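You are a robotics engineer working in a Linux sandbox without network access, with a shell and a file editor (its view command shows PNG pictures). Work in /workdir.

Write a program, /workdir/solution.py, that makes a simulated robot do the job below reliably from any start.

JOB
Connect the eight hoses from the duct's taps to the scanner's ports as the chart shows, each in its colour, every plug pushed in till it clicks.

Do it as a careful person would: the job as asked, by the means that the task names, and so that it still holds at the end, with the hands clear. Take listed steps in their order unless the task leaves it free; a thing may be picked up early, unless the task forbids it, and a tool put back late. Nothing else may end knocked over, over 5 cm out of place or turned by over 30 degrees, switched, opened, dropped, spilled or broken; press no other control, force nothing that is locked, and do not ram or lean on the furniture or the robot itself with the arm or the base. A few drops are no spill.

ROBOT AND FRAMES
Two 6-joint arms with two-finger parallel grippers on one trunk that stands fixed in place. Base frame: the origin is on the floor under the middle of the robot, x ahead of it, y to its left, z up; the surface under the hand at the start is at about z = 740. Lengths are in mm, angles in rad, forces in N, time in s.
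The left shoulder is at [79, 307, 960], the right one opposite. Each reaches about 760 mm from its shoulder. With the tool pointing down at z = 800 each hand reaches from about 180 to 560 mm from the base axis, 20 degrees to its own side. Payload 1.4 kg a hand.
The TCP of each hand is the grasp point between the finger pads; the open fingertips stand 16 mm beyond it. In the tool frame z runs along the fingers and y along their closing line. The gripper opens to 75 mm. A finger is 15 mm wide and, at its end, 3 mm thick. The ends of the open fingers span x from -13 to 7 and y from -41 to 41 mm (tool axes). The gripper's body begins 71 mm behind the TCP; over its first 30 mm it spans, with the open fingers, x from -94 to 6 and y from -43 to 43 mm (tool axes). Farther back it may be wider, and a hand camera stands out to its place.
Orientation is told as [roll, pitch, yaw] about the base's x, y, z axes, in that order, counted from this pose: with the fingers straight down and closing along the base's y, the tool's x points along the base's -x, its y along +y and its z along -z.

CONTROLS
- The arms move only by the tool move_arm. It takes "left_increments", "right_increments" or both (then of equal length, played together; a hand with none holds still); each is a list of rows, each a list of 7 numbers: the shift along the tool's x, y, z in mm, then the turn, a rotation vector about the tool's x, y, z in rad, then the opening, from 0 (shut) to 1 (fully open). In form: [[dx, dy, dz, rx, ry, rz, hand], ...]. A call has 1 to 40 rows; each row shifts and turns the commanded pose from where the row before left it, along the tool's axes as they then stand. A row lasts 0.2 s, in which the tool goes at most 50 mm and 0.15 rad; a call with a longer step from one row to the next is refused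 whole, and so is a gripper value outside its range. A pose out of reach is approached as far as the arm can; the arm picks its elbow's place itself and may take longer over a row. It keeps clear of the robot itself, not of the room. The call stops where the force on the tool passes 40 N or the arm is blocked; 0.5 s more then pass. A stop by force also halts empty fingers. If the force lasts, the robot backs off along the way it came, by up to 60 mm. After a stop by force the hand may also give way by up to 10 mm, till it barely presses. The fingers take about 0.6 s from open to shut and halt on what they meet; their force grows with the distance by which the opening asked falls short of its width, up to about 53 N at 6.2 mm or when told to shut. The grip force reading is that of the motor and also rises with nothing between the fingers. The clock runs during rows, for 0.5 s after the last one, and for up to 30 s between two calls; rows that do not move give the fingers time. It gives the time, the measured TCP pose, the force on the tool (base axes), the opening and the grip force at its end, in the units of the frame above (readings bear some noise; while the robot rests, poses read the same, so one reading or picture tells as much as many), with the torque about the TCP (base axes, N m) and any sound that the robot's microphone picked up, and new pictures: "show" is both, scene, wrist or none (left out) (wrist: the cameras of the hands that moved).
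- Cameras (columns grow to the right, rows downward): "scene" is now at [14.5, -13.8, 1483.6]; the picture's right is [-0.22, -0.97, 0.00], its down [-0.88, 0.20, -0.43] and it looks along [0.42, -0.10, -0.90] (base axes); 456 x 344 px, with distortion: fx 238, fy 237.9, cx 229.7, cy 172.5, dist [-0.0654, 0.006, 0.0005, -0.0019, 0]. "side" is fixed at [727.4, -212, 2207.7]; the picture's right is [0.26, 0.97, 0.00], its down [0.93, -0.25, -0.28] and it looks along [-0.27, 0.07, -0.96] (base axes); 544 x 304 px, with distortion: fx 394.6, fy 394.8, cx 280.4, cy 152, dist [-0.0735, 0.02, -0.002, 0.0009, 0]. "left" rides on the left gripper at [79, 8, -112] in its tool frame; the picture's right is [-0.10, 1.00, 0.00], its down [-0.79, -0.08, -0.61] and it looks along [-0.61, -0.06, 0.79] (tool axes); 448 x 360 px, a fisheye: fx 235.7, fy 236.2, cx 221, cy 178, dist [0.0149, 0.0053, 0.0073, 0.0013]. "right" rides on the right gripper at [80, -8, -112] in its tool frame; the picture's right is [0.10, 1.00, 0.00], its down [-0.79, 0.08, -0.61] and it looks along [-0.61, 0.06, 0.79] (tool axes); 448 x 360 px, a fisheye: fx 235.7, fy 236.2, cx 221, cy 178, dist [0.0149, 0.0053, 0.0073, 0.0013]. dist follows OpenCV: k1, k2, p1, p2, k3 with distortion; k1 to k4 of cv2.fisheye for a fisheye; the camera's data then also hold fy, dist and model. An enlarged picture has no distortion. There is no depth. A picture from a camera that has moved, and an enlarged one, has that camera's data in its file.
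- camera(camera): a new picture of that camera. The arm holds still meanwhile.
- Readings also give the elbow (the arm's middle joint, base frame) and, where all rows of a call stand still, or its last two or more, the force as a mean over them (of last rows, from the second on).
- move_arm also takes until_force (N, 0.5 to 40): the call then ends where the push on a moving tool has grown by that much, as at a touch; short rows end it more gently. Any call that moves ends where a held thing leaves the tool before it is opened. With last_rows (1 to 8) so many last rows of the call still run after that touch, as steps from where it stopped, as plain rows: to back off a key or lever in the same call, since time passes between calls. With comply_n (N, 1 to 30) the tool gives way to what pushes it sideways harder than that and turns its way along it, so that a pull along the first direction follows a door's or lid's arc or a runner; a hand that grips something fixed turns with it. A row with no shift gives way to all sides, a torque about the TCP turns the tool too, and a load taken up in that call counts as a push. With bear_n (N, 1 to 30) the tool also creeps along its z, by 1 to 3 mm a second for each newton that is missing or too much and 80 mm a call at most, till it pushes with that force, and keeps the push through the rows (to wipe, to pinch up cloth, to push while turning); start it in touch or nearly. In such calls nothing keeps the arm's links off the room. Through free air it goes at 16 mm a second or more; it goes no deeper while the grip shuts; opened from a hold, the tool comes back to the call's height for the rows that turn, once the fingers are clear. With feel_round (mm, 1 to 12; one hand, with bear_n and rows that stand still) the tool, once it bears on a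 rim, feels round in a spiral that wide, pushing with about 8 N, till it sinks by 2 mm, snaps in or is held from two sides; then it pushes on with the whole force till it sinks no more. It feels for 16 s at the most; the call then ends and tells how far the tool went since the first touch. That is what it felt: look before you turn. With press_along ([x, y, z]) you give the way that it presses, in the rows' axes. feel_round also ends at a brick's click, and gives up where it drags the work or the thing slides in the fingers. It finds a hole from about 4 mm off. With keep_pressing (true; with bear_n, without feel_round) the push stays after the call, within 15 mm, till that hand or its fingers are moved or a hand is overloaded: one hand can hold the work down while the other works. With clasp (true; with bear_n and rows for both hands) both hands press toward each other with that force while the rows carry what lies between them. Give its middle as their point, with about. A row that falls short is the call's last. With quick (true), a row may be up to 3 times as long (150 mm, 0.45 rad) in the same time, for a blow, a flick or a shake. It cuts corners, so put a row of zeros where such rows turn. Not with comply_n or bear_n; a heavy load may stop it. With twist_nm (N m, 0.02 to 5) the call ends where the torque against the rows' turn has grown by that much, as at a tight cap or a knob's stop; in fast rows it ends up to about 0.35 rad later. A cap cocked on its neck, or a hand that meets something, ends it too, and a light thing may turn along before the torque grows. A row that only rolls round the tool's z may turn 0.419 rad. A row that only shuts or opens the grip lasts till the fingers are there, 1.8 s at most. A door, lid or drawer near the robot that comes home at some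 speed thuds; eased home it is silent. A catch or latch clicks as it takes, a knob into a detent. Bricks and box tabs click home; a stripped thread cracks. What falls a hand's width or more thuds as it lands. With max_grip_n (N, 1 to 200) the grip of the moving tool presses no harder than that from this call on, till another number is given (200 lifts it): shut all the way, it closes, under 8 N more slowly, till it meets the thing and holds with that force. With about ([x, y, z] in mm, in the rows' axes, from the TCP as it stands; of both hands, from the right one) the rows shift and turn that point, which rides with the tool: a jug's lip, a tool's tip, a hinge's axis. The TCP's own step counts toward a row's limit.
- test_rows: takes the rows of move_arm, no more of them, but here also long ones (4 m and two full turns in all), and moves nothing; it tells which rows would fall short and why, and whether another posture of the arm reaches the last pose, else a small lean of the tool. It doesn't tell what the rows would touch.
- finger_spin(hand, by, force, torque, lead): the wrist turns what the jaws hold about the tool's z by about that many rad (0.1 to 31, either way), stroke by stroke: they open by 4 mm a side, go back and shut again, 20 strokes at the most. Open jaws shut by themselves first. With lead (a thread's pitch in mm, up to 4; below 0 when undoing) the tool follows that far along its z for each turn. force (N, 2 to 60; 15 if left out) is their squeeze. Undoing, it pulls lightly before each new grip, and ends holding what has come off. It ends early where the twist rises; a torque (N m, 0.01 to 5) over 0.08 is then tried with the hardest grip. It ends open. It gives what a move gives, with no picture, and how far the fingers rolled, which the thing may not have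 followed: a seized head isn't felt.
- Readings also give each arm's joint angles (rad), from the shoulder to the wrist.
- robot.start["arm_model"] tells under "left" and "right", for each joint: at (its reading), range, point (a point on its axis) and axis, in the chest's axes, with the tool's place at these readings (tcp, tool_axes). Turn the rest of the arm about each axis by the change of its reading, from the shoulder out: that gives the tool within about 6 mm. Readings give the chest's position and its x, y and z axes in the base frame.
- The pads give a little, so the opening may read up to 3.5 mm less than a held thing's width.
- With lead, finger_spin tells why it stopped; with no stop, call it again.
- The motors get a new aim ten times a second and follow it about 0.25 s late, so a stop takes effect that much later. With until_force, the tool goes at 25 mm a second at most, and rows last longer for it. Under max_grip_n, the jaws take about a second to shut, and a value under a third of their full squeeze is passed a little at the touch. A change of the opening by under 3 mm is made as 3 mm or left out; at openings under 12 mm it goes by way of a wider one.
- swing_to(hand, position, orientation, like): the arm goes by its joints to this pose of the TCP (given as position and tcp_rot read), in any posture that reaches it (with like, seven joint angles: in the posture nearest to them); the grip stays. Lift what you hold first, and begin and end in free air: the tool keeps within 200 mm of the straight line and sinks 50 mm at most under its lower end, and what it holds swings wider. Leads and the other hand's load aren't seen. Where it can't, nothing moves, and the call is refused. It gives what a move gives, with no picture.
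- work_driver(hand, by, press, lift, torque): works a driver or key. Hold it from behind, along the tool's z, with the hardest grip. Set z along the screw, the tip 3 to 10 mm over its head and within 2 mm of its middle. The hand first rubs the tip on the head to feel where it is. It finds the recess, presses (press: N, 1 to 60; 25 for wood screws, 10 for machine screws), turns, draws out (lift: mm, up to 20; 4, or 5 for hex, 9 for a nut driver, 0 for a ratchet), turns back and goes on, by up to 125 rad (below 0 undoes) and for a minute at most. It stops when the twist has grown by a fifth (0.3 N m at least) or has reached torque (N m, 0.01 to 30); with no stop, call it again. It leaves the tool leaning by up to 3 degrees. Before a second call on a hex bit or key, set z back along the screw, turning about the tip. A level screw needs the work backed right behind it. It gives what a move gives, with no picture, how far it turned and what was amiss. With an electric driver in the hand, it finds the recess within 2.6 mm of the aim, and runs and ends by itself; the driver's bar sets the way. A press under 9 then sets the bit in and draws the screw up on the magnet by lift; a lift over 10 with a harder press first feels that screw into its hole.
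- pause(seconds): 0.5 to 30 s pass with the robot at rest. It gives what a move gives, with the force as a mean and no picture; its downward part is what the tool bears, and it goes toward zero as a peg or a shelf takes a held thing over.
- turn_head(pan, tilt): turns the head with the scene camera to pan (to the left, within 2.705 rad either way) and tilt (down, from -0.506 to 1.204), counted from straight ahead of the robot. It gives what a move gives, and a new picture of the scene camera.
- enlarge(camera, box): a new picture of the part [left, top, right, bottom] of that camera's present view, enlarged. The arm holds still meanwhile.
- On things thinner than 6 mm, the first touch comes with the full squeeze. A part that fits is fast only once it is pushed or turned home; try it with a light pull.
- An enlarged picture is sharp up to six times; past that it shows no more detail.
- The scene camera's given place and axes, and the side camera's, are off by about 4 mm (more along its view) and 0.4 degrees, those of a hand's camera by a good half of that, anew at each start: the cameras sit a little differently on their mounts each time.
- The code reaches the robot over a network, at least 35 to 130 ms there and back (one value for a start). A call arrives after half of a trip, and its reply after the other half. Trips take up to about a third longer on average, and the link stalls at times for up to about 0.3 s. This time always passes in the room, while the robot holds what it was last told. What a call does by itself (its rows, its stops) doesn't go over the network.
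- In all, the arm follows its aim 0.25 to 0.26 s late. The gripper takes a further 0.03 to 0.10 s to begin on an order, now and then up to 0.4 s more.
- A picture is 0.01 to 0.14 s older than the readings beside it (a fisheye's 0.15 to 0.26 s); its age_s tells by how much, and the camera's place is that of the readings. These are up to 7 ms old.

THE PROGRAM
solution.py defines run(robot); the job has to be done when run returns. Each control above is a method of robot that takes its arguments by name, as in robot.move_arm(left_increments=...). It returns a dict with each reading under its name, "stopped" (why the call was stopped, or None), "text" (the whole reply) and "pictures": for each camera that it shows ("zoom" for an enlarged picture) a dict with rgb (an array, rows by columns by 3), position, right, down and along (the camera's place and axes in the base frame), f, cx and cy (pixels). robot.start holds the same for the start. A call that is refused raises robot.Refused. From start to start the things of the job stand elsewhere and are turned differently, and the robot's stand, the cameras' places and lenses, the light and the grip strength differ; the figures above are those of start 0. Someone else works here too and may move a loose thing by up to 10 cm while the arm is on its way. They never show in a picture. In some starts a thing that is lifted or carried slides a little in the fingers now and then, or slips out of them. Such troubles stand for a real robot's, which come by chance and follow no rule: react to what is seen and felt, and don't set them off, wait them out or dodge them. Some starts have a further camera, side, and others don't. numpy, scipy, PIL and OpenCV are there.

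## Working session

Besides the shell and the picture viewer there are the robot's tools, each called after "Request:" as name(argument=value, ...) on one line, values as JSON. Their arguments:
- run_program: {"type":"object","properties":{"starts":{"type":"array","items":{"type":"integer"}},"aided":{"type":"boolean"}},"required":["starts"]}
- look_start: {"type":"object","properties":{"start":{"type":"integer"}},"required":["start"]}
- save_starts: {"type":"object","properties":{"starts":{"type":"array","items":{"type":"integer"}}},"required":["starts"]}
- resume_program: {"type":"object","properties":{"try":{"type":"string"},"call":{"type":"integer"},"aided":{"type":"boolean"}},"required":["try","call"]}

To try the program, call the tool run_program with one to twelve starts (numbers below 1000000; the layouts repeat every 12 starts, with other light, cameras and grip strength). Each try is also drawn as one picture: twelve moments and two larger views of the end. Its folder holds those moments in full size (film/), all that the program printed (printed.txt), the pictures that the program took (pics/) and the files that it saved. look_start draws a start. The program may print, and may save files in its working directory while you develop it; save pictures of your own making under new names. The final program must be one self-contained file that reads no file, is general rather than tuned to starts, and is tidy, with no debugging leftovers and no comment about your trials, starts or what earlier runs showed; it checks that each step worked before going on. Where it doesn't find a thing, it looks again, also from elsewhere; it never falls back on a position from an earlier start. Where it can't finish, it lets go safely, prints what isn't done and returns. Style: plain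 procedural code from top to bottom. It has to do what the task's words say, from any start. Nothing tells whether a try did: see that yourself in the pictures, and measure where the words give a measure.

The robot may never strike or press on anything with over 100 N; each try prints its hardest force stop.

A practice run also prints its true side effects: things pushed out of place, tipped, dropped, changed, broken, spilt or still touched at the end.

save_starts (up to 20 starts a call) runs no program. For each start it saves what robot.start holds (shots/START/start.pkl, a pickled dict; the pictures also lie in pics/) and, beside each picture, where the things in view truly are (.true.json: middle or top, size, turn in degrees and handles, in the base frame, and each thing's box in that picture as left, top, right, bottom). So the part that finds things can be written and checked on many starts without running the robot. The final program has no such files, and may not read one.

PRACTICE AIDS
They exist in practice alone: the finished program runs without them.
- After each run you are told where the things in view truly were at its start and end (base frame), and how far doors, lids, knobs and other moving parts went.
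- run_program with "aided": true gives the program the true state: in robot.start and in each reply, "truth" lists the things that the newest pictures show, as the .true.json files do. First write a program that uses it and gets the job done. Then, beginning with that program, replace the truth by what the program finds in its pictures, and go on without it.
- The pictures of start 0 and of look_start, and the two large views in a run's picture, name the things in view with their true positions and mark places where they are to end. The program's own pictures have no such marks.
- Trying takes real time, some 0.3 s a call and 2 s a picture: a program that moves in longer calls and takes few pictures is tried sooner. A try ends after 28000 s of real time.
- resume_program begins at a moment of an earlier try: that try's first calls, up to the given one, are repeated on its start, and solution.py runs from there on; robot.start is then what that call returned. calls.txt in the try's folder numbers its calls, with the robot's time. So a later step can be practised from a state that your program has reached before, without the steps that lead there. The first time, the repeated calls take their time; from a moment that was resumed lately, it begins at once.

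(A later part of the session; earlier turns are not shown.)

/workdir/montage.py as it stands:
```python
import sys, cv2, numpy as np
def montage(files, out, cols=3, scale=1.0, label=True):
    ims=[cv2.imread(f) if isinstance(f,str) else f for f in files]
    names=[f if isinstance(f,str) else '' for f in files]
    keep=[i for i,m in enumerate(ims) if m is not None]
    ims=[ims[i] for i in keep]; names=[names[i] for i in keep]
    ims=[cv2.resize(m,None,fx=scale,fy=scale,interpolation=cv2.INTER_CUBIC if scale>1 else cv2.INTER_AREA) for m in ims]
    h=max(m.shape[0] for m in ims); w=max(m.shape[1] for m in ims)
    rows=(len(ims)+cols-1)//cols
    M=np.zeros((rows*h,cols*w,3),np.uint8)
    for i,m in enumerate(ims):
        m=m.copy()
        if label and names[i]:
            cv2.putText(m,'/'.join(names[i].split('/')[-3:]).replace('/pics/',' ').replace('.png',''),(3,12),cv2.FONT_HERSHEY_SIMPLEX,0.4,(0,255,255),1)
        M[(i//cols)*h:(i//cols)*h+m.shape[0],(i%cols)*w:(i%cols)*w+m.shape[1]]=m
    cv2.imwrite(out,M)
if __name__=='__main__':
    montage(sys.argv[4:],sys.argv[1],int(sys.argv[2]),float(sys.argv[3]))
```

```bash
cd /workdir; cut -c1-250 runs/013_start24/out.txt; grep -h "lag\|!!" runs/013_start2[5-8]/out.txt | grep -v test_rows | cut -c1-200; python3 montage.py tmp/m.png 4 0.9 $(ls runs/013_start24/pics/*.png | grep -v /000_ )
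```

```text
   1    2.0   move l [ 250.  500. 1020.] err [ 0.7 -0.3 -1.8] [0.1 0.2 0.4] sag [ 3  0 -5  5 -4 -7] F [0.5, 0.2, -1.4]
   1    2.0   move r [ 250. -500. 1020.] err [ 1.2 -0.9 -0.5] [-0.2  0.1  0. ] sag [-2 -3  1  0  2  1] F [-0.9, 1.5, -0.6]
   2    3.1 rig score 0.23 [ 396. -148.  740.]
  12    6.7   move l [436. 182. 890.] err [-0.1  1.   4.1] [-0.1 -0.2  0.1] sag [ 1  5 -3 -1 -3 -6] F [-3.9, 0.0, 0.0]
  12    6.7   move r [ 436. -478.  890.] err [ 76.1 -49.4 -92.4] [-16.4 -25.6   0. ] sag [ -1 -27  60  60   1   0] F [-3.7, 1.8, -1.5]
  19    9.5   !! move_arm ['stopped in row 1 (right hand): the force on the tool passed its limit at 40 N (the readings are from after the stop); the commanded pose is now the measured one']
  25   14.1 lag [  4. -13.  11.  -5.   6. -10.]
  26   14.8   move l [350. 300. 970.] err [ 0.1  0.6 -1. ] [ 0.3  0.  -0.1] sag [ 1  4 -5  1 -4 -2] F [0.5, 0.2, -1.2]
  27   15.6   move l [350. 300. 950.] err [ 2.1 -0.9 -0.2] [-0.4  0.1 -0.1] sag [ 1 -4 -1  5 -1 -5] F [1.6, -0.5, 0.7]
  28   16.4   move l [350. 315. 950.] err [-1.5  0.2 -3.8] [ 0.3  0.3 -0.2] sag [  1  -6 -11   8  -2   0] F [-2.5, -1.9, -1.4]
  29   17.1   move l [350. 300. 950.] err [1.5 0.4 2.8] [ 0.  -0.5 -0.1] sag [-1 -4 -6  9  0  1] F [0.2, 0.8, -0.4]
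  30   17.9   move l [360. 300. 950.] err [-0.3 -0.3 -1.3] [-0.2  0.4 -0.2] sag [-2 -9 -4  6  4  3] F [-1.1, 0.5, -0.6]
  31   18.6   move l [350. 300. 950.] err [1.6 0.5 3.3] [ 0.2 -1.   0.2] sag [-1 -2 -5 12  3  1] F [2.4, -0.1, 0.2]
  32   19.4   move l [350. 300. 953.] err [-2.6 -0.5 -3.8] [-0.1  0.7  0.2] sag [  0  -2 -14  11   0  -2] F [-1.5, -0.9, -0.7]
  33   20.1   move l [350. 300. 950.] err [-0.5 -0.3 -1.4] [-0.1  0.7 -0.2] sag [ 0 -9 -9  4  2  0] F [-1.5, -1.2, -0.1]
  34   20.1   !! test_rows ["right hand would fall short: row 1 (row 1: the arm would meet the robot's body; short by 142.0 mm and 0.401 rad; no clear posture reaches the last pose from here; it does with the tool turned by [0.0, 0.524, 0.0] rad abou
  34   20.1 250 0
  35   20.1   !! test_rows ["right hand would fall short: row 1 (row 1: the arm would meet the robot's body; short by 141.0 mm and 0.489 rad; no clear posture reaches the last pose from here; it does with the tool turned by [-0.262, 0.454, 0.0] rad a
  35   20.1 250 30
  36   20.1   !! test_rows ["right hand would fall short: row 1 (row 1: the arm would meet the robot's body; short by 121.0 mm and 0.454 rad; no clear posture reaches the last pose from here; it does with the tool turned by [-0.367, 0.367, 0.0] rad a
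  36   20.1 250 45
  37   20.1   !! test_rows ["right hand would fall short: row 1 (row 1: the arm would meet the robot's body; short by 97.0 mm and 0.279 rad; no clear posture reaches the last pose from here; it does with the tool turned by [0.0, 0.524, 0.0] rad about
  37   20.1 280 0
  38   20.1   !! test_rows ["right hand would fall short: row 1 (row 1: the arm would meet the robot's body; short by 86.0 mm and 0.297 rad; no clear posture reaches the last pose from here; it does with the tool turned by [-0.262, 0.454, 0.0] rad ab
  38   20.1 280 30
  39   20.1   !! test_rows ["right hand would fall short: row 1 (row 1: the arm would meet the robot's body; short by 19.0 mm and 0.07 rad; no clear posture reaches the last pose from here; it does with the tool turned by [-0.192, 0.192, 0.0] rad abo
  39   20.1 280 45
  40   20.1   !! test_rows ["right hand would fall short: row 1 (row 1: the arm would meet the robot's body; short by 42.0 mm and 0.122 rad; no clear posture reaches the last pose from here; it does with the tool turned by [0.105, -0.192, 0.157] rad 
  40   20.1 310 0
  41   20.1   !! test_rows ['every row is in reach']
  41   20.1 310 30
  42   20.1   !! test_rows ['every row is in reach']
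  42   20.1 310 45
  25   15.6 lag [  6. -11.  19.  11.   1. -10.]
  25   14.6 lag [ 4. -9.  7.  8.  5. -4.]
  25   16.8 lag [  2. -13.  13. -10.   9.  -7.]
  25   15.8 lag [ -5. -10.   9.  -7.   5. -10.]
```

View /workdir/tmp/m.png

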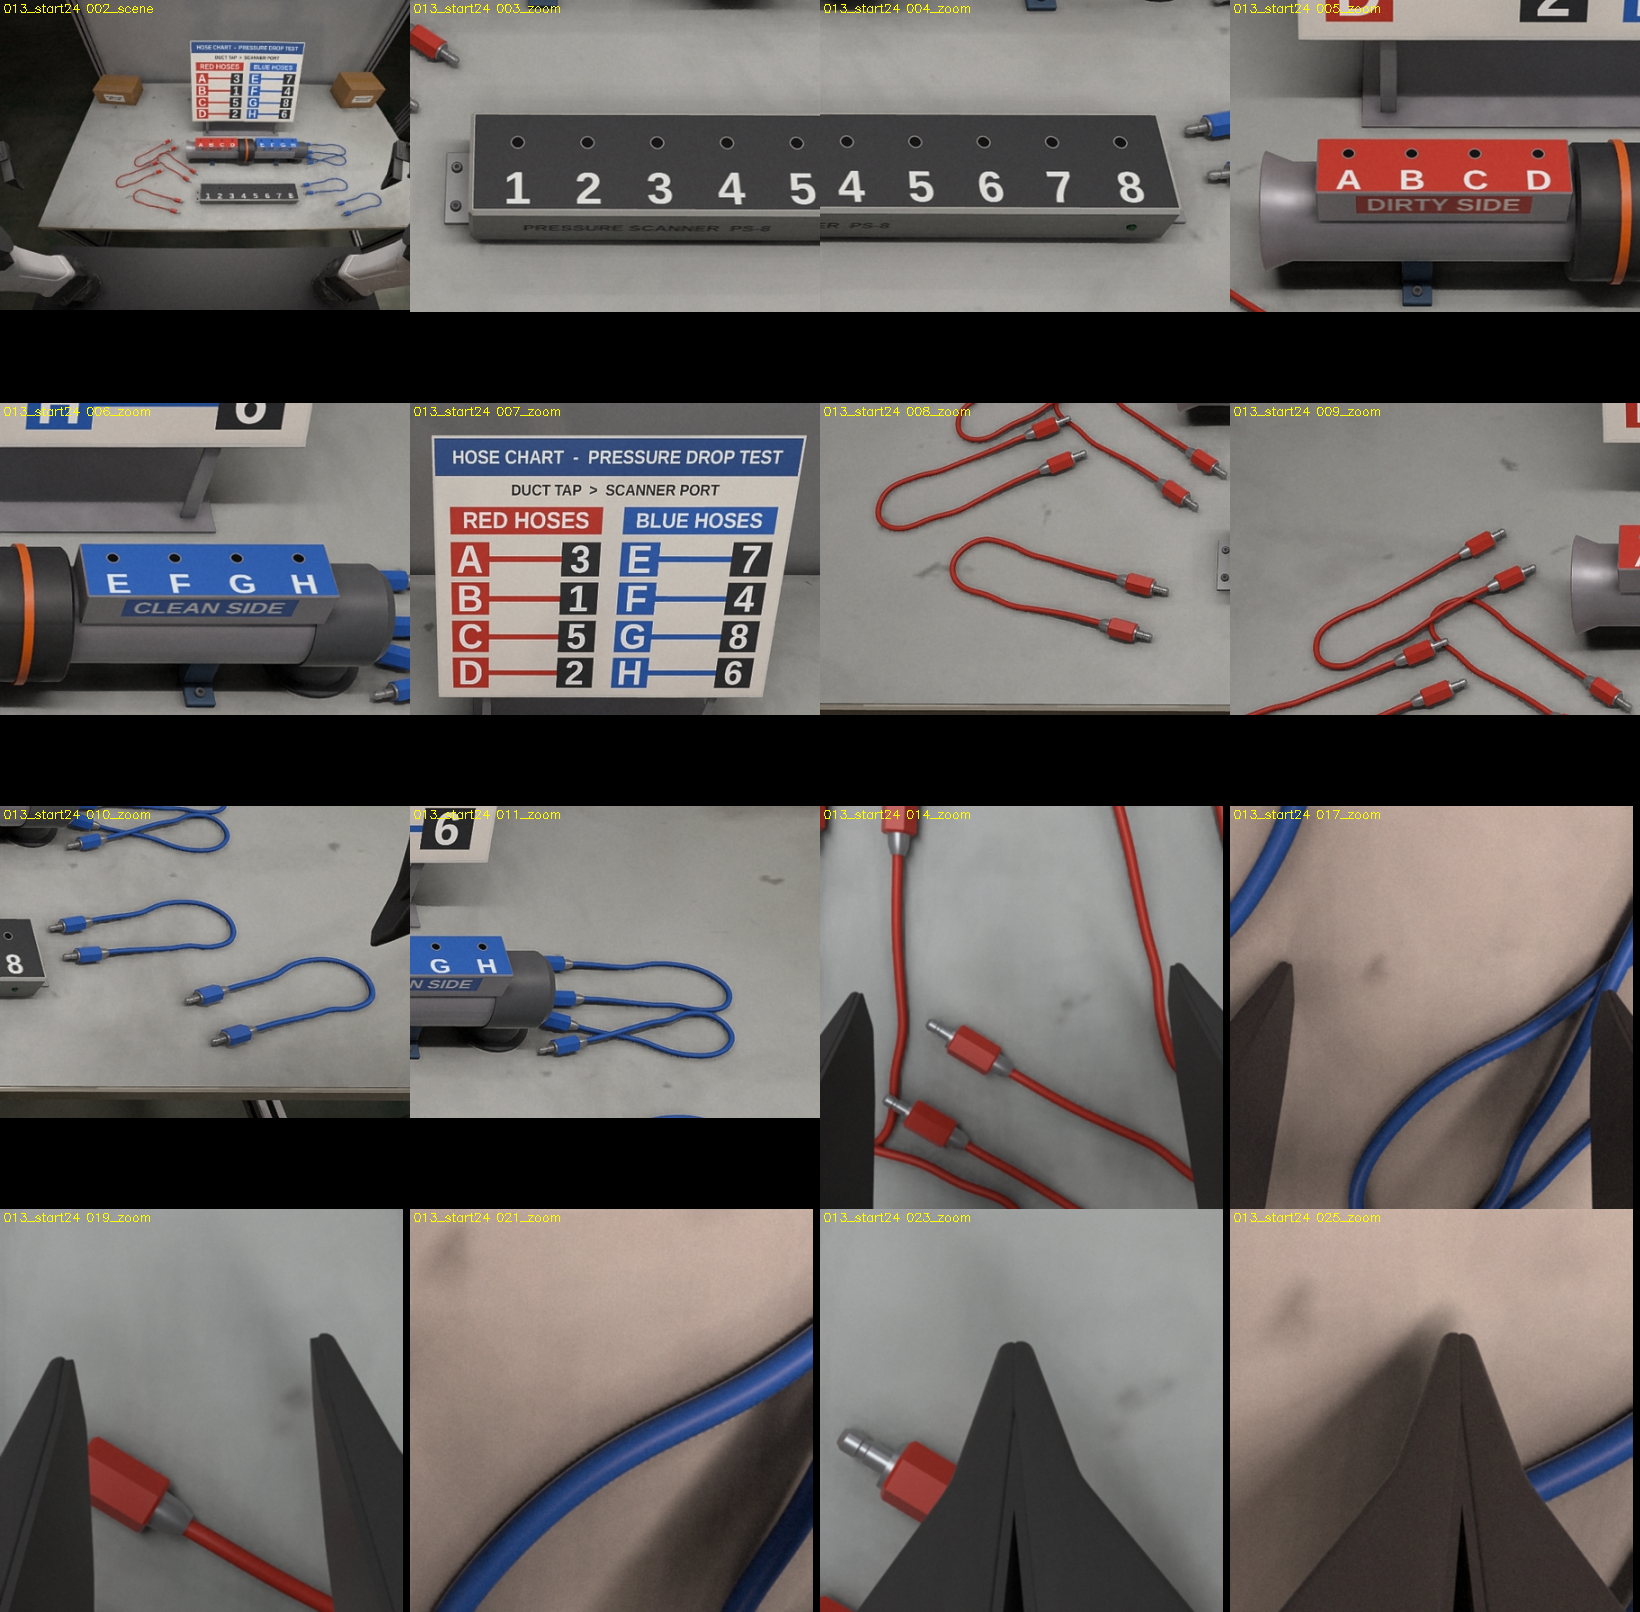

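```bash
cd /workdir; ls; ls src dev runs | head -120; wc -l src/*.py
```

```text
dev
montage.py
pics
runs
shots
solution.py
src
start0
tmp
dev:
base0.py
build.py
drive0.py
e1.py
e2.py
e3.py
e4.py
e5.py
e6.py
e7.py
e8.py
e9.py
lag.py
mk.sh
mot0.py
off.py
rig.npy
show.sh
t1.py
t10.py
t11.py
t12.py
t2.py
t3.py
t4.py
t5.py
t6.py
t7.py
t8.py
t9.py

runs:
002_start9
003_start0
004_start0
005_start0
006_start12
006_start13
006_start14
006_start15
006_start16
006_start17
006_start18
006_start19
006_start20
006_start21
006_start22
006_start23
007_start0
008_start0
008_start5
009_start0
010_start0
011_start0
012_start0
012_start3
012_start7
013_start24
013_start25
013_start26
013_start27
013_start28
013_start29
013_start30
013_start31
013_start32
013_start33
013_start34
013_start35

src:
dev.py
p1_geom.py
p2_motion.py
p3_rig.py
   32 src/dev.py
  121 src/p1_geom.py
  204 src/p2_motion.py
   43 src/p3_rig.py
  400 total
```

```bash
cd /workdir; cat src/p1_geom.py src/p2_motion.py
```

```text
"""Connects the eight test hoses from the duct's taps to the scanner's ports.

The head camera finds the rig and reads the chart. One hand picks a hose up by a plug, the other
takes the plug that hangs down, and each hand aims its plug by its own camera and pushes it home.
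Lengths are in mm, angles in rad unless a name or comment says degrees.
"""
import itertools

import cv2
import numpy as np
from scipy.optimize import least_squares
from scipy.spatial.transform import Rotation

SIDE = {"left": 1, "right": -1}
OTHER = {"left": "right", "right": "left"}
UP = np.array([0.0, 0.0, 1.0])
TABLE = 740.0

# The rig, in its own frame: origin on the table under the middle of the port row, x toward the duct.
PORTS = {str(i + 1): np.array([0.0, 147.0 - 42 * i, 40.0]) for i in range(8)}
TAPS = {name: np.array([168.0, y, 108.0])
        for name, y in zip("ABCDEFGH", (175, 135, 95, 55, -55, -95, -135, -175))}
HOLES = {**PORTS, **TAPS}
# The flat tops that hold the holes: the holes' names and the bounds in x and y.
PLATES = {"scanner": ("12345678", (-41, 16, -171, 171)),
          "red": ("ABCD", (141, 178, 39, 191)),
          "blue": ("EFGH", (141, 178, -191, -39))}


# ---------------------------------------------------------------- geometry

def unit(v):
    v = np.asarray(v, float)
    return v / np.linalg.norm(v)


def turn(vector):
    """Rotation matrix of a rotation vector."""
    return cv2.Rodrigues(np.asarray(vector, float))[0]


def turn_vector(matrix):
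    return Rotation.from_matrix(matrix).as_rotvec()


def turn_onto(a, b):
    """The smallest rotation that takes direction a to direction b."""
    axis = np.cross(a, b)
    return turn(axis / max(np.linalg.norm(axis), 1e-9) * np.arctan2(np.linalg.norm(axis), np.dot(a, b)))


def angle_between(a, b):
    """In degrees."""
    return np.degrees(np.arctan2(np.linalg.norm(np.cross(a, b)), np.dot(a, b)))


def level(degrees):
    """The horizontal direction with this bearing."""
    return np.array([np.cos(np.radians(degrees)), np.sin(np.radians(degrees)), 0.0])


def tool_axes(heading, tilt):
    """Tool axes with the fingers leaning by tilt toward heading (degrees); the camera is on the other side."""
    return turn(UP * np.radians(heading)) @ turn([0, -np.radians(tilt), 0]) @ np.diag([-1.0, 1.0, -1.0])


def camera_axes(pic):
    return np.array([pic["right"], pic["down"], pic["along"]], float).T


def project(pic, points):
    """Pixels at which a picture shows these points."""
    c = (np.asarray(points, float) - np.asarray(pic["position"], float)) @ camera_axes(pic)
    k = pic.get("dist")
    if pic.get("model") == "fisheye":
        r = np.maximum(np.hypot(c[..., 0], c[..., 1]), 1e-9)
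        t = np.arctan2(r, c[..., 2])
        scale = t * (1 + k[0] * t**2 + k[1] * t**4 + k[2] * t**6 + k[3] * t**8) / r
        x, y = c[..., 0] * scale, c[..., 1] * scale
    else:
        depth = np.maximum(c[..., 2], 1e-3)
        x, y = c[..., 0] / depth, c[..., 1] / depth
        if k is not None:
            r2 = np.minimum(x * x + y * y, 3.0)
            radial = 1 + k[0] * r2 + k[1] * r2**2 + k[4] * r2**3
            x, y = (x * radial + 2 * k[2] * x * y + k[3] * (r2 + 2 * x * x),
                    y * radial + 2 * k[3] * x * y + k[2] * (r2 + 2 * y * y))
    return np.stack([pic["f"] * x + pic["cx"], pic.get("fy", pic["f"]) * y + pic["cy"]], -1)


def sight_line(pic, pixel):
    """Direction in which an enlarged (undistorted) picture looks at this pixel."""
    x, y = (pixel[0] - pic["cx"]) / pic["f"], (pixel[1] - pic["cy"]) / pic.get("fy", pic["f"])
    return unit(camera_axes(pic) @ [x, y, 1.0])


def sample(image, pixels):
    """The image's values at these pixels (rows by columns by 2); zero outside."""
    pixels = np.clip(pixels, -9999, 9999).astype(np.float32)
    return cv2.remap(image.astype(np.float32), pixels[..., 0], pixels[..., 1], cv2.INTER_LINEAR)


def grid(bounds, step, z):
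    """Points of a level plane; rows run along x and columns along y."""
    x, y = np.meshgrid(np.arange(bounds[0], bounds[1] + step / 2, step),
                       np.arange(bounds[2], bounds[3] + step / 2, step), indexing="ij")
    return np.stack([x, y, np.full_like(x, z, dtype=float)], -1)


def placed(frame, points):
    """Points given in a frame (origin, axes), in the base frame."""
    return frame[0] + np.asarray(points, float) @ frame[1].T


def blur(image, sigma):
    return cv2.GaussianBlur(image, (0, 0), sigma)


def disc(diameter):
    return cv2.getStructuringElement(cv2.MORPH_ELLIPSE, (diameter, diameter))


# ---------------------------------------------------------------- the arms

# Joints, in this order: bearing, shoulder, elbow bend, wrist pitch, wrist yaw, roll.
LOW = np.array([-2.5, -1.53, 0.15, -1.53, -1.53, -2.05])
HIGH = np.array([2.5, 2.05, 2.81, 1.53, 1.53, 2.05])
UPPER_ARM, FOREARM, WRIST_LINK, WRIST_TO_TCP = 263.9, 252.1, 74.0, np.array([44.0, 0.0, 166.3])
STIFFNESS = np.array([80.0, 80.0, 80.0, 10.0, 10.0, 10.0])          # N m per rad
FRICTION = np.array([0.0045, 0.009, 0.008, 0.010, 0.006, 0.006])    # lead at which a joint starts to move

LINK = {}     # the robot and its newest readings
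STATE = {}    # what the program has commanded and found out


class Trouble(Exception):
    """A step has failed."""


def call(control, **arguments):
    reply = getattr(LINK["robot"], control)(**arguments)
    dev_call(control, arguments, reply)  # DEV
    if "left_position" in reply:
        LINK["readings"] = reply
    return reply


def reading(hand, name):
    return LINK["readings"][f"{hand}_{name}"]


def pose(hand):
    """The measured place and axes of the tool."""
    axes = Rotation.from_euler("xyz", reading(hand, "tcp_rot")).as_matrix() @ np.diag([-1.0, 1.0, -1.0])
    return np.array(reading(hand, "position"), float), axes


def arm_base(hand):
    return np.array([60.0, 300.0 * SIDE[hand], 960.0])


def arm_pose(hand, q):
    """The tool's place and axes at these joint angles."""
    ahead = level(np.degrees(q[0]))
    pitch = q[1] + q[2] + q[3] + 0.24
    upper, fore, link, normal = (np.sin(a) * ahead + np.cos(a) * UP
                                 for a in (q[1], q[1] + q[2], pitch, pitch - np.pi / 2))
    z = np.cos(q[4]) * link + np.sin(q[4]) * np.array([-ahead[1], ahead[0], 0.0])
    x = -turn(-z * q[5]) @ normal
    axes = np.column_stack([x, np.cross(z, x), z])
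    wrist = arm_base(hand) + 20 * ahead + UPPER_ARM * upper + FOREARM * fore + WRIST_LINK * link
    return wrist + axes @ WRIST_TO_TCP, axes


def arm_joints(hand, position, axes):
    """The joint angles for a tool pose; out of reach, the elbow comes out straight."""
    wrist = position - axes @ WRIST_TO_TCP - arm_base(hand)
    bearing = np.arctan2(wrist[1], wrist[0])
    ahead = level(np.degrees(bearing))
    z = axes[:, 2]
    pitch = np.arctan2(z @ ahead, z[2]) % (2 * np.pi)
    out, high = wrist @ ahead - 20 - WRIST_LINK * np.sin(pitch), wrist[2] - WRIST_LINK * np.cos(pitch)
    bend = np.arccos(np.clip((out**2 + high**2 - UPPER_ARM**2 - FOREARM**2) / (2 * UPPER_ARM * FOREARM), -1, 1))
    shoulder = np.arctan2(out, high) - np.arctan2(FOREARM * np.sin(bend), UPPER_ARM + FOREARM * np.cos(bend))
    normal = np.sin(pitch) * UP - np.cos(pitch) * ahead
    yaw = np.arcsin(np.clip(z[1] * ahead[0] - z[0] * ahead[1], -1, 1))
    roll = np.arctan2(-normal @ axes[:, 1], -normal @ axes[:, 0])
    return np.array([bearing, shoulder, bend, pitch - shoulder - bend - 0.24, yaw, roll])


def joints(hand):
    return arm_joints(hand, *pose(hand))


def slack(hand, position, axes):
    """How far the nearest joint is from its limit in this pose; below zero it is out of reach."""
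    q = arm_joints(hand, position, axes)
    return min((q - LOW).min(), (HIGH - q).min())


def jacobian(hand, q, point):
    """How a point that rides with the tool moves, in mm per rad of each joint (3 by 6)."""
    position, axes = arm_pose(hand, q)
    local = axes.T @ (point - position)
    return np.column_stack([(placed(arm_pose(hand, q + d), local) - point) / 1e-4 for d in np.eye(6) * 1e-4])


def play(aims, **options):
    """Leads the commanded joints of one or both hands through lists of aims, one row each if they are near."""
    poses = {hand: [arm_pose(hand, STATE["aim"][hand])] for hand in aims}
    for k in range(len(next(iter(aims.values())))):
        before = {hand: aims[hand][k - 1] if k else STATE["aim"][hand] for hand in aims}
        parts = 1
        for hand in aims:
            (p0, r0), (p1, r1) = poses[hand][-1], arm_pose(hand, aims[hand][k])
            size = max(np.linalg.norm(p1 - p0) / 42, np.linalg.norm(turn_vector(r0.T @ r1)) / 0.13)
            parts = max(parts, int(np.ceil(size)))
        for hand in aims:
            poses[hand] += [arm_pose(hand, q) for q in np.linspace(before[hand], aims[hand][k], parts + 1)[1:]]
    rows = {hand: [[*map(float, r0.T @ (p1 - p0)), *map(float, turn_vector(r0.T @ r1)), STATE["opening"][hand]]
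                   for (p0, r0), (p1, r1) in zip(poses[hand], poses[hand][1:])] for hand in aims}
    for first in range(0, len(next(iter(rows.values()))), 40):
        reply = call("move_arm", **{f"{hand}_increments": rows[hand][first:first + 40] for hand in aims}, **options)
        if reply["stopped"]:
            break
    for hand in aims:
        STATE["aim"][hand] = joints(hand) if reply["stopped"] else aims[hand][-1]
    return reply


def move(goals, speed=170.0, **options):
    """Moves hands straight to their goals (place, axes), each joint's command leading by its friction and sag."""
    starts = {hand: pose(hand) for hand in goals}
    turns = {hand: turn_vector(starts[hand][1].T @ goals[hand][1]) for hand in goals}
    length = max(max(np.linalg.norm(goals[hand][0] - starts[hand][0]), 300 * np.linalg.norm(turns[hand]))
                 for hand in goals)
    shares = np.linspace(0, 1, int(length / (0.2 * speed)) + 2)
    aims, begins, ways = {}, {}, {}
    for hand, (position, axes) in starts.items():
        path = np.array([arm_joints(hand, position + s * (goals[hand][0] - position), axes @ turn(s * turns[hand]))
                         for s in shares])
        if (path[1:] < LOW).any() or (path[1:] > HIGH).any() or abs(np.diff(path, axis=0)).max() > 0.5:
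            path = np.linspace(path[0], np.clip(path[-1], LOW + 0.03, HIGH - 0.03), len(shares))
        way = np.clip(np.diff(path, axis=0) / 0.001, -1, 1)
        aims[hand] = np.clip(path[1:] + STATE["sag"][hand] + way * FRICTION, LOW, HIGH)
        begins[hand], ways[hand] = path[0], way[-1]
    reply = play(aims, **options)
    for hand in goals:
        if not reply["stopped"]:
            note_sag(hand, begins[hand], ways[hand])
        dev_move(hand, goals[hand])  # DEV
    return reply


def note_sag(hand, before, way):
    """Learns from a move by how much the joints rest off their command, friction aside."""
    q = joints(hand)
    lag = STATE["aim"][hand] - q
    sag = STATE["sag"][hand]
    moved = (abs(q - before) > 0.003) & (abs(way) == 1)
    sag = np.where(moved, sag + 0.7 * (lag - way * FRICTION - sag), np.clip(sag, lag - FRICTION, lag + FRICTION))
    STATE["sag"][hand] = np.clip(sag, -0.06, 0.06)


def settle(hand, position, axes, tolerance=1.5, tries=3):
    """Moves to a pose and corrects what the soft joints leave."""
    for _ in range(tries):
        move({hand: (position, axes)}, speed=100)
        if np.linalg.norm(pose(hand)[0] - position) < tolerance:
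            break


def grip(hand, opening):
    """Sets the fingers' opening (mm) and returns the width that they come to."""
    STATE["opening"][hand] = opening / 75
    play({hand: [STATE["aim"][hand]]})
    return reading(hand, "grip_width")


def park(*hands):
    """Takes hands up and out to their sides, out of the head camera's view."""
    lifts = {hand: (pose(hand)[0] + UP * (985 - pose(hand)[0][2]), pose(hand)[1])
             for hand in hands if pose(hand)[0][2] < 950}
    if lifts:
        move(lifts)
    move({hand: (np.array([250.0, 500.0 * SIDE[hand], 1020.0]), tool_axes(25 * SIDE[hand], 15)) for hand in hands})


# ---------------------------------------------------------------- taking pictures

def turn_head(pan, tilt):
    STATE["head"] = call("turn_head", pan=float(pan), tilt=float(tilt))["pictures"]["scene"]
    return STATE["head"]


def hand_camera(hand):
    """The hand camera's data where the hand now is, without a picture."""
    position, axes = pose(hand)
    lens, place, mount = STATE["mount"][hand]
    right, down, along = (axes @ mount).T
    return {**lens, "position": position + axes @ place, "right": right, "down": down, "along": along}


def close_up(camera, points, least=76):
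    """An enlarged picture that holds these points and is at least so many pixels of the plain one wide."""
    view = STATE["head"] if camera == "scene" else hand_camera(camera)
    full = np.array(view["rgb"].shape[1::-1], float)
    shape = full / full[0] if camera == "scene" else np.ones(2)
    pixels = np.clip(project(view, np.reshape(points, (-1, 3))), 0, full)
    size = shape * min(max(least, *(np.ptp(pixels, axis=0) / shape)), (full / shape).min())
    corner = np.clip((pixels.min(0) + pixels.max(0) - size) / 2, 0, full - size)
    return call("enlarge", camera=camera, box=[int(v) for v in (*corner, *(corner + size))])["pictures"]["zoom"]


def begin(robot):
    LINK.update(robot=robot, readings=robot.start)
    STATE.update(aim={}, sag={}, opening={}, mount={}, held={})
    for hand in SIDE:
        position, axes = pose(hand)
        pic = robot.start["pictures"][hand]
        STATE["aim"][hand] = joints(hand)
        STATE["sag"][hand] = np.zeros(6)
        STATE["opening"][hand] = 1.0
        STATE["mount"][hand] = (pic, axes.T @ (pic["position"] - position), axes.T @ camera_axes(pic))
```

```bash
cd /workdir; cat src/p3_rig.py src/dev.py dev/build.py dev/off.py dev/e9.py
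```

```text
# ---------------------------------------------------------------- the rig and the chart

def tint(rgb, colour):
    """How strongly each pixel has a hose colour, whatever its brightness: 0 for grey, about 0.6 for a plug."""
    r, g, b = np.moveaxis(rgb.astype(np.float32), -1, 0)
    if colour == "red":
        return (r - g - abs(g - b)) / (r + g + 20)
    return (np.minimum(b - r, 2.5 * (b - g))) / (b + r + 20)


def whiteness(rgb):
    return rgb.min(axis=2).astype(np.float32)


def spot_rig(pic):
    """The rig's frame in a plain head picture: a red and a blue block behind a dark box. None if it isn't there."""
    layers = [(np.clip(tint(pic["rgb"], colour) / 0.4, 0, 1), colour) for colour in ("red", "blue")]
    layers.append((np.clip(1.6 - 1.6 * pic["rgb"].max(axis=2) / np.percentile(pic["rgb"].max(axis=2), 70), 0, 1),
                   "scanner"))
    best = (0.0, None)
    for yaw in range(-21, 22, 3):
        axes = turn(UP * np.radians(yaw))
        origins = placed((UP * TABLE, axes), grid((120, 620, -440, 440), 4, 0))
        score = 1.0
        for layer, plate in layers:
            names, (x0, x1, y0, y1) = PLATES[plate]
            middle = axes @ [(x0 + x1) / 2, (y0 + y1) / 2, HOLES[names[0]][2]]
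            top = sample(layer, project(pic, origins + middle))
            size = np.array([y1 - y0, x1 - x0]) // 4
            inner, outer = cv2.blur(top, tuple(size)), cv2.blur(top, tuple(size + 12))
            rim = (outer * np.prod(size + 12) - inner * np.prod(size)) / (np.prod(size + 12) - np.prod(size))
            score = score * np.maximum(inner - rim, 0)
        if score.max() > best[0]:
            best = (score.max(), (origins.reshape(-1, 3)[score.argmax()], axes))
    log("rig score", best[0], best[1] and best[1][0])  # DEV
    return best[1] if best[0] > 0.02 else None


def corners(bounds, z, margin=0.0):
    return np.array([[x, y, z] for x in (bounds[0] - margin, bounds[1] + margin)
                     for y in (bounds[2] - margin, bounds[3] + margin)])

import pickle, time, base64, zlib
np.set_printoptions(precision=2, suppress=True, linewidth=200)
_OUT = open("out.txt", "w"); _LOG = []; _N = [0]
def log(*a):
    print('%4d %6.1f' % (_N[0], LINK["readings"]["t"]), *[round(float(x), 3) if isinstance(x, (float, np.floating)) else x for x in a], file=_OUT, flush=True)
def dev_call(c, kw, r):
    _N[0] += 1
    extra = [l for l in r['text'].split('\n') if not l.startswith(('t:', 'left_', 'right_', 'chest', 'head', 'left joints', 'right joints', 'stops so far'))]
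    if c not in ('enlarge', 'camera', 'turn_head') and extra: log('  !!', c, str(extra)[:260])
    if 'truth' in r: LINK['truth'] = r['truth']
def dev_move(h, goal):
    p, R = pose(h); e = p - goal[0]
    if VERBOSE or np.linalg.norm(e) > 9: log('  move', h[0], np.round(goal[0]), 'err', e.round(1), np.degrees(turn_vector(R @ goal[1].T)).round(1), 'sag', np.round(1000 * STATE['sag'][h]).astype(int), 'F', reading(h, 'force'))
def dev_keep(name, *data):
    pickle.dump(data, open('%s_%04d.pkl' % (name, _N[0]), 'wb'))
def dev_image(name, im):
    cv2.imwrite('%04d_%s.jpg' % (_N[0], name), np.ascontiguousarray(np.clip(im, 0, 255).astype(np.uint8)[..., ::-1]))
def dev_checkpoint():
    open('state_%04d.bin' % _N[0], 'wb').write(zlib.compress(pickle.dumps(STATE))); log('checkpoint')
def dev_restore(robot):
    if RESUME is None: return False
    LINK.update(robot=robot, readings=robot.start); STATE.update(pickle.loads(zlib.decompress(base64.b64decode(RESUME[1])))); _N[0] = RESUME[0]
    return True
def true_plugs():
    out = []
    for t in LINK.get('truth', []):
        if 'plug' in t['name']:
            a, b = np.radians(t['yaw'] + 90), np.radians(t['tilt']); d = np.array([np.cos(a) * np.sin(b), np.sin(a) * np.sin(b), -np.cos(b)])
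            out.append((np.array(t['centre'], float) - 2.75 * d, d))
    return out
VERBOSE = False
RESUME = None
"""build.py [-final] [-v] [-r RUN CALL] last_part.py"""
import sys, glob, base64, re
a=sys.argv[1:]; final='-final' in a
parts=sorted(glob.glob('/workdir/src/p[0-9]_*.py'))
extra=[x for x in a if x.endswith('.py')]
src='\n'.join(open(p).read().rstrip('\n')+'\n' for p in parts)
if final:
    src='\n'.join(l for l in src.split('\n') if not l.rstrip().endswith('# DEV'))
    src=re.sub(r'\n{4,}','\n\n\n',src)
else:
    src+='\n'+open('/workdir/src/dev.py').read()
    if '-v' in a: src+='VERBOSE = True\n'
    if '-r' in a:
        i=a.index('-r'); b=open('/workdir/runs/%s/state_%04d.bin'%(a[i+1],int(a[i+2])),'rb').read()
        src+='RESUME = (%d, %r)\n'%(int(a[i+2]),base64.b64encode(b))
    for e in extra: src+='\n'+open(e).read()
compile(src,'solution.py','exec')
open('/workdir/solution.py','w').write(src); print(len(src.split('\n')),'lines')
import sys, json, glob, pickle, os
sys.path.insert(0,'/workdir')
import numpy as np, cv2
from montage import montage
np.set_printoptions(precision=2, suppress=True, linewidth=170)
def use(*parts, ns):
    for p in parts: exec(compile(open('/workdir/src/'+p).read(),p,'exec'),ns)
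def loadpic(f):
    f=f.replace('.png','').replace('.json','')
    p=json.load(open(f+'.json')); p['rgb']=cv2.imread(f+'.png')[:,:,::-1].copy()
    for k in ('position','right','down','along'): p[k]=np.array(p[k],float)
    return p
def bgr(a): 
    a=np.clip(a,0,255).astype(np.uint8)
    return np.ascontiguousarray(a[:,:,::-1]) if a.ndim==3 else cv2.cvtColor(a,cv2.COLOR_GRAY2BGR)
def useall(ns):
    for p in sorted(glob.glob('/workdir/src/p[0-9]_*.py')): exec(compile(open(p).read(),p,'exec'),ns)
    ns['log']=lambda *a: print('   ',*[round(float(x),3) if isinstance(x,(float,np.floating)) else x for x in a]) if ns.get('SAY',True) else None
    for n in ('dev_call','dev_move','dev_keep','dev_image','dev_checkpoint'): ns[n]=lambda *a: None
def run(robot):
    begin(robot)
    park('left','right')
    pic=turn_head(0,0.95); rig=spot_rig(pic)
    for b,z in (((-41,16,0,171),40),((-41,16,-171,0),40),((141,178,39,191),108),((141,178,-191,-39),108)):
        close_up('scene',placed(rig,corners(b,z,15)))
    close_up('scene',placed(rig,[[280,-230,80],[280,230,80],[440,-230,360],[440,230,360]]))
    for s in (1,-1):
        for xb in ((-130,130),(100,360)):
            close_up('scene',placed(rig,corners((*xb,*sorted((s*180,s*500))),8)))
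    move({h:(placed(rig,[40,SIDE[h]*330,150]),tool_axes(SIDE[h]*60,-30)) for h in SIDE})
    for w in (75,30,0):
        for h in SIDE:
            grip(h,w)
            close_up(h,placed(pose(h),[[-5,-w/2-12,16],[-5,w/2+12,16]]))
    h='left'
    p=np.array([350,300,950.]); R=tool_axes(-20,50)
    call('swing_to',hand=h,position=p.tolist(),orientation=Rotation.from_matrix(R@np.diag([-1.,1,-1])).as_euler('xyz').tolist())
    STATE['aim'][h]=arm_joints(h,p,R); log('lag',np.round(1000*(STATE['aim'][h]-joints(h))))
    for d in ([0,0,20],[0,0,-20],[0,15,0],[0,-15,0],[10,0,0],[-10,0,0],[0,0,3],[0,0,-3]):
        p=p+d; move({h:(p,R)})
    for x in (250,280,310):
        for hd in (0,30,45):
            p0,R0=pose('right'); p=np.array([x,-100,795.]); R=tool_axes(hd,55); p0,R0=arm_pose('right',STATE['aim']['right'])
            r=call('test_rows',right_increments=[[*map(float,R0.T@(p-p0)),*map(float,turn_vector(R0.T@R)),0.2]]); log(x,hd)
```

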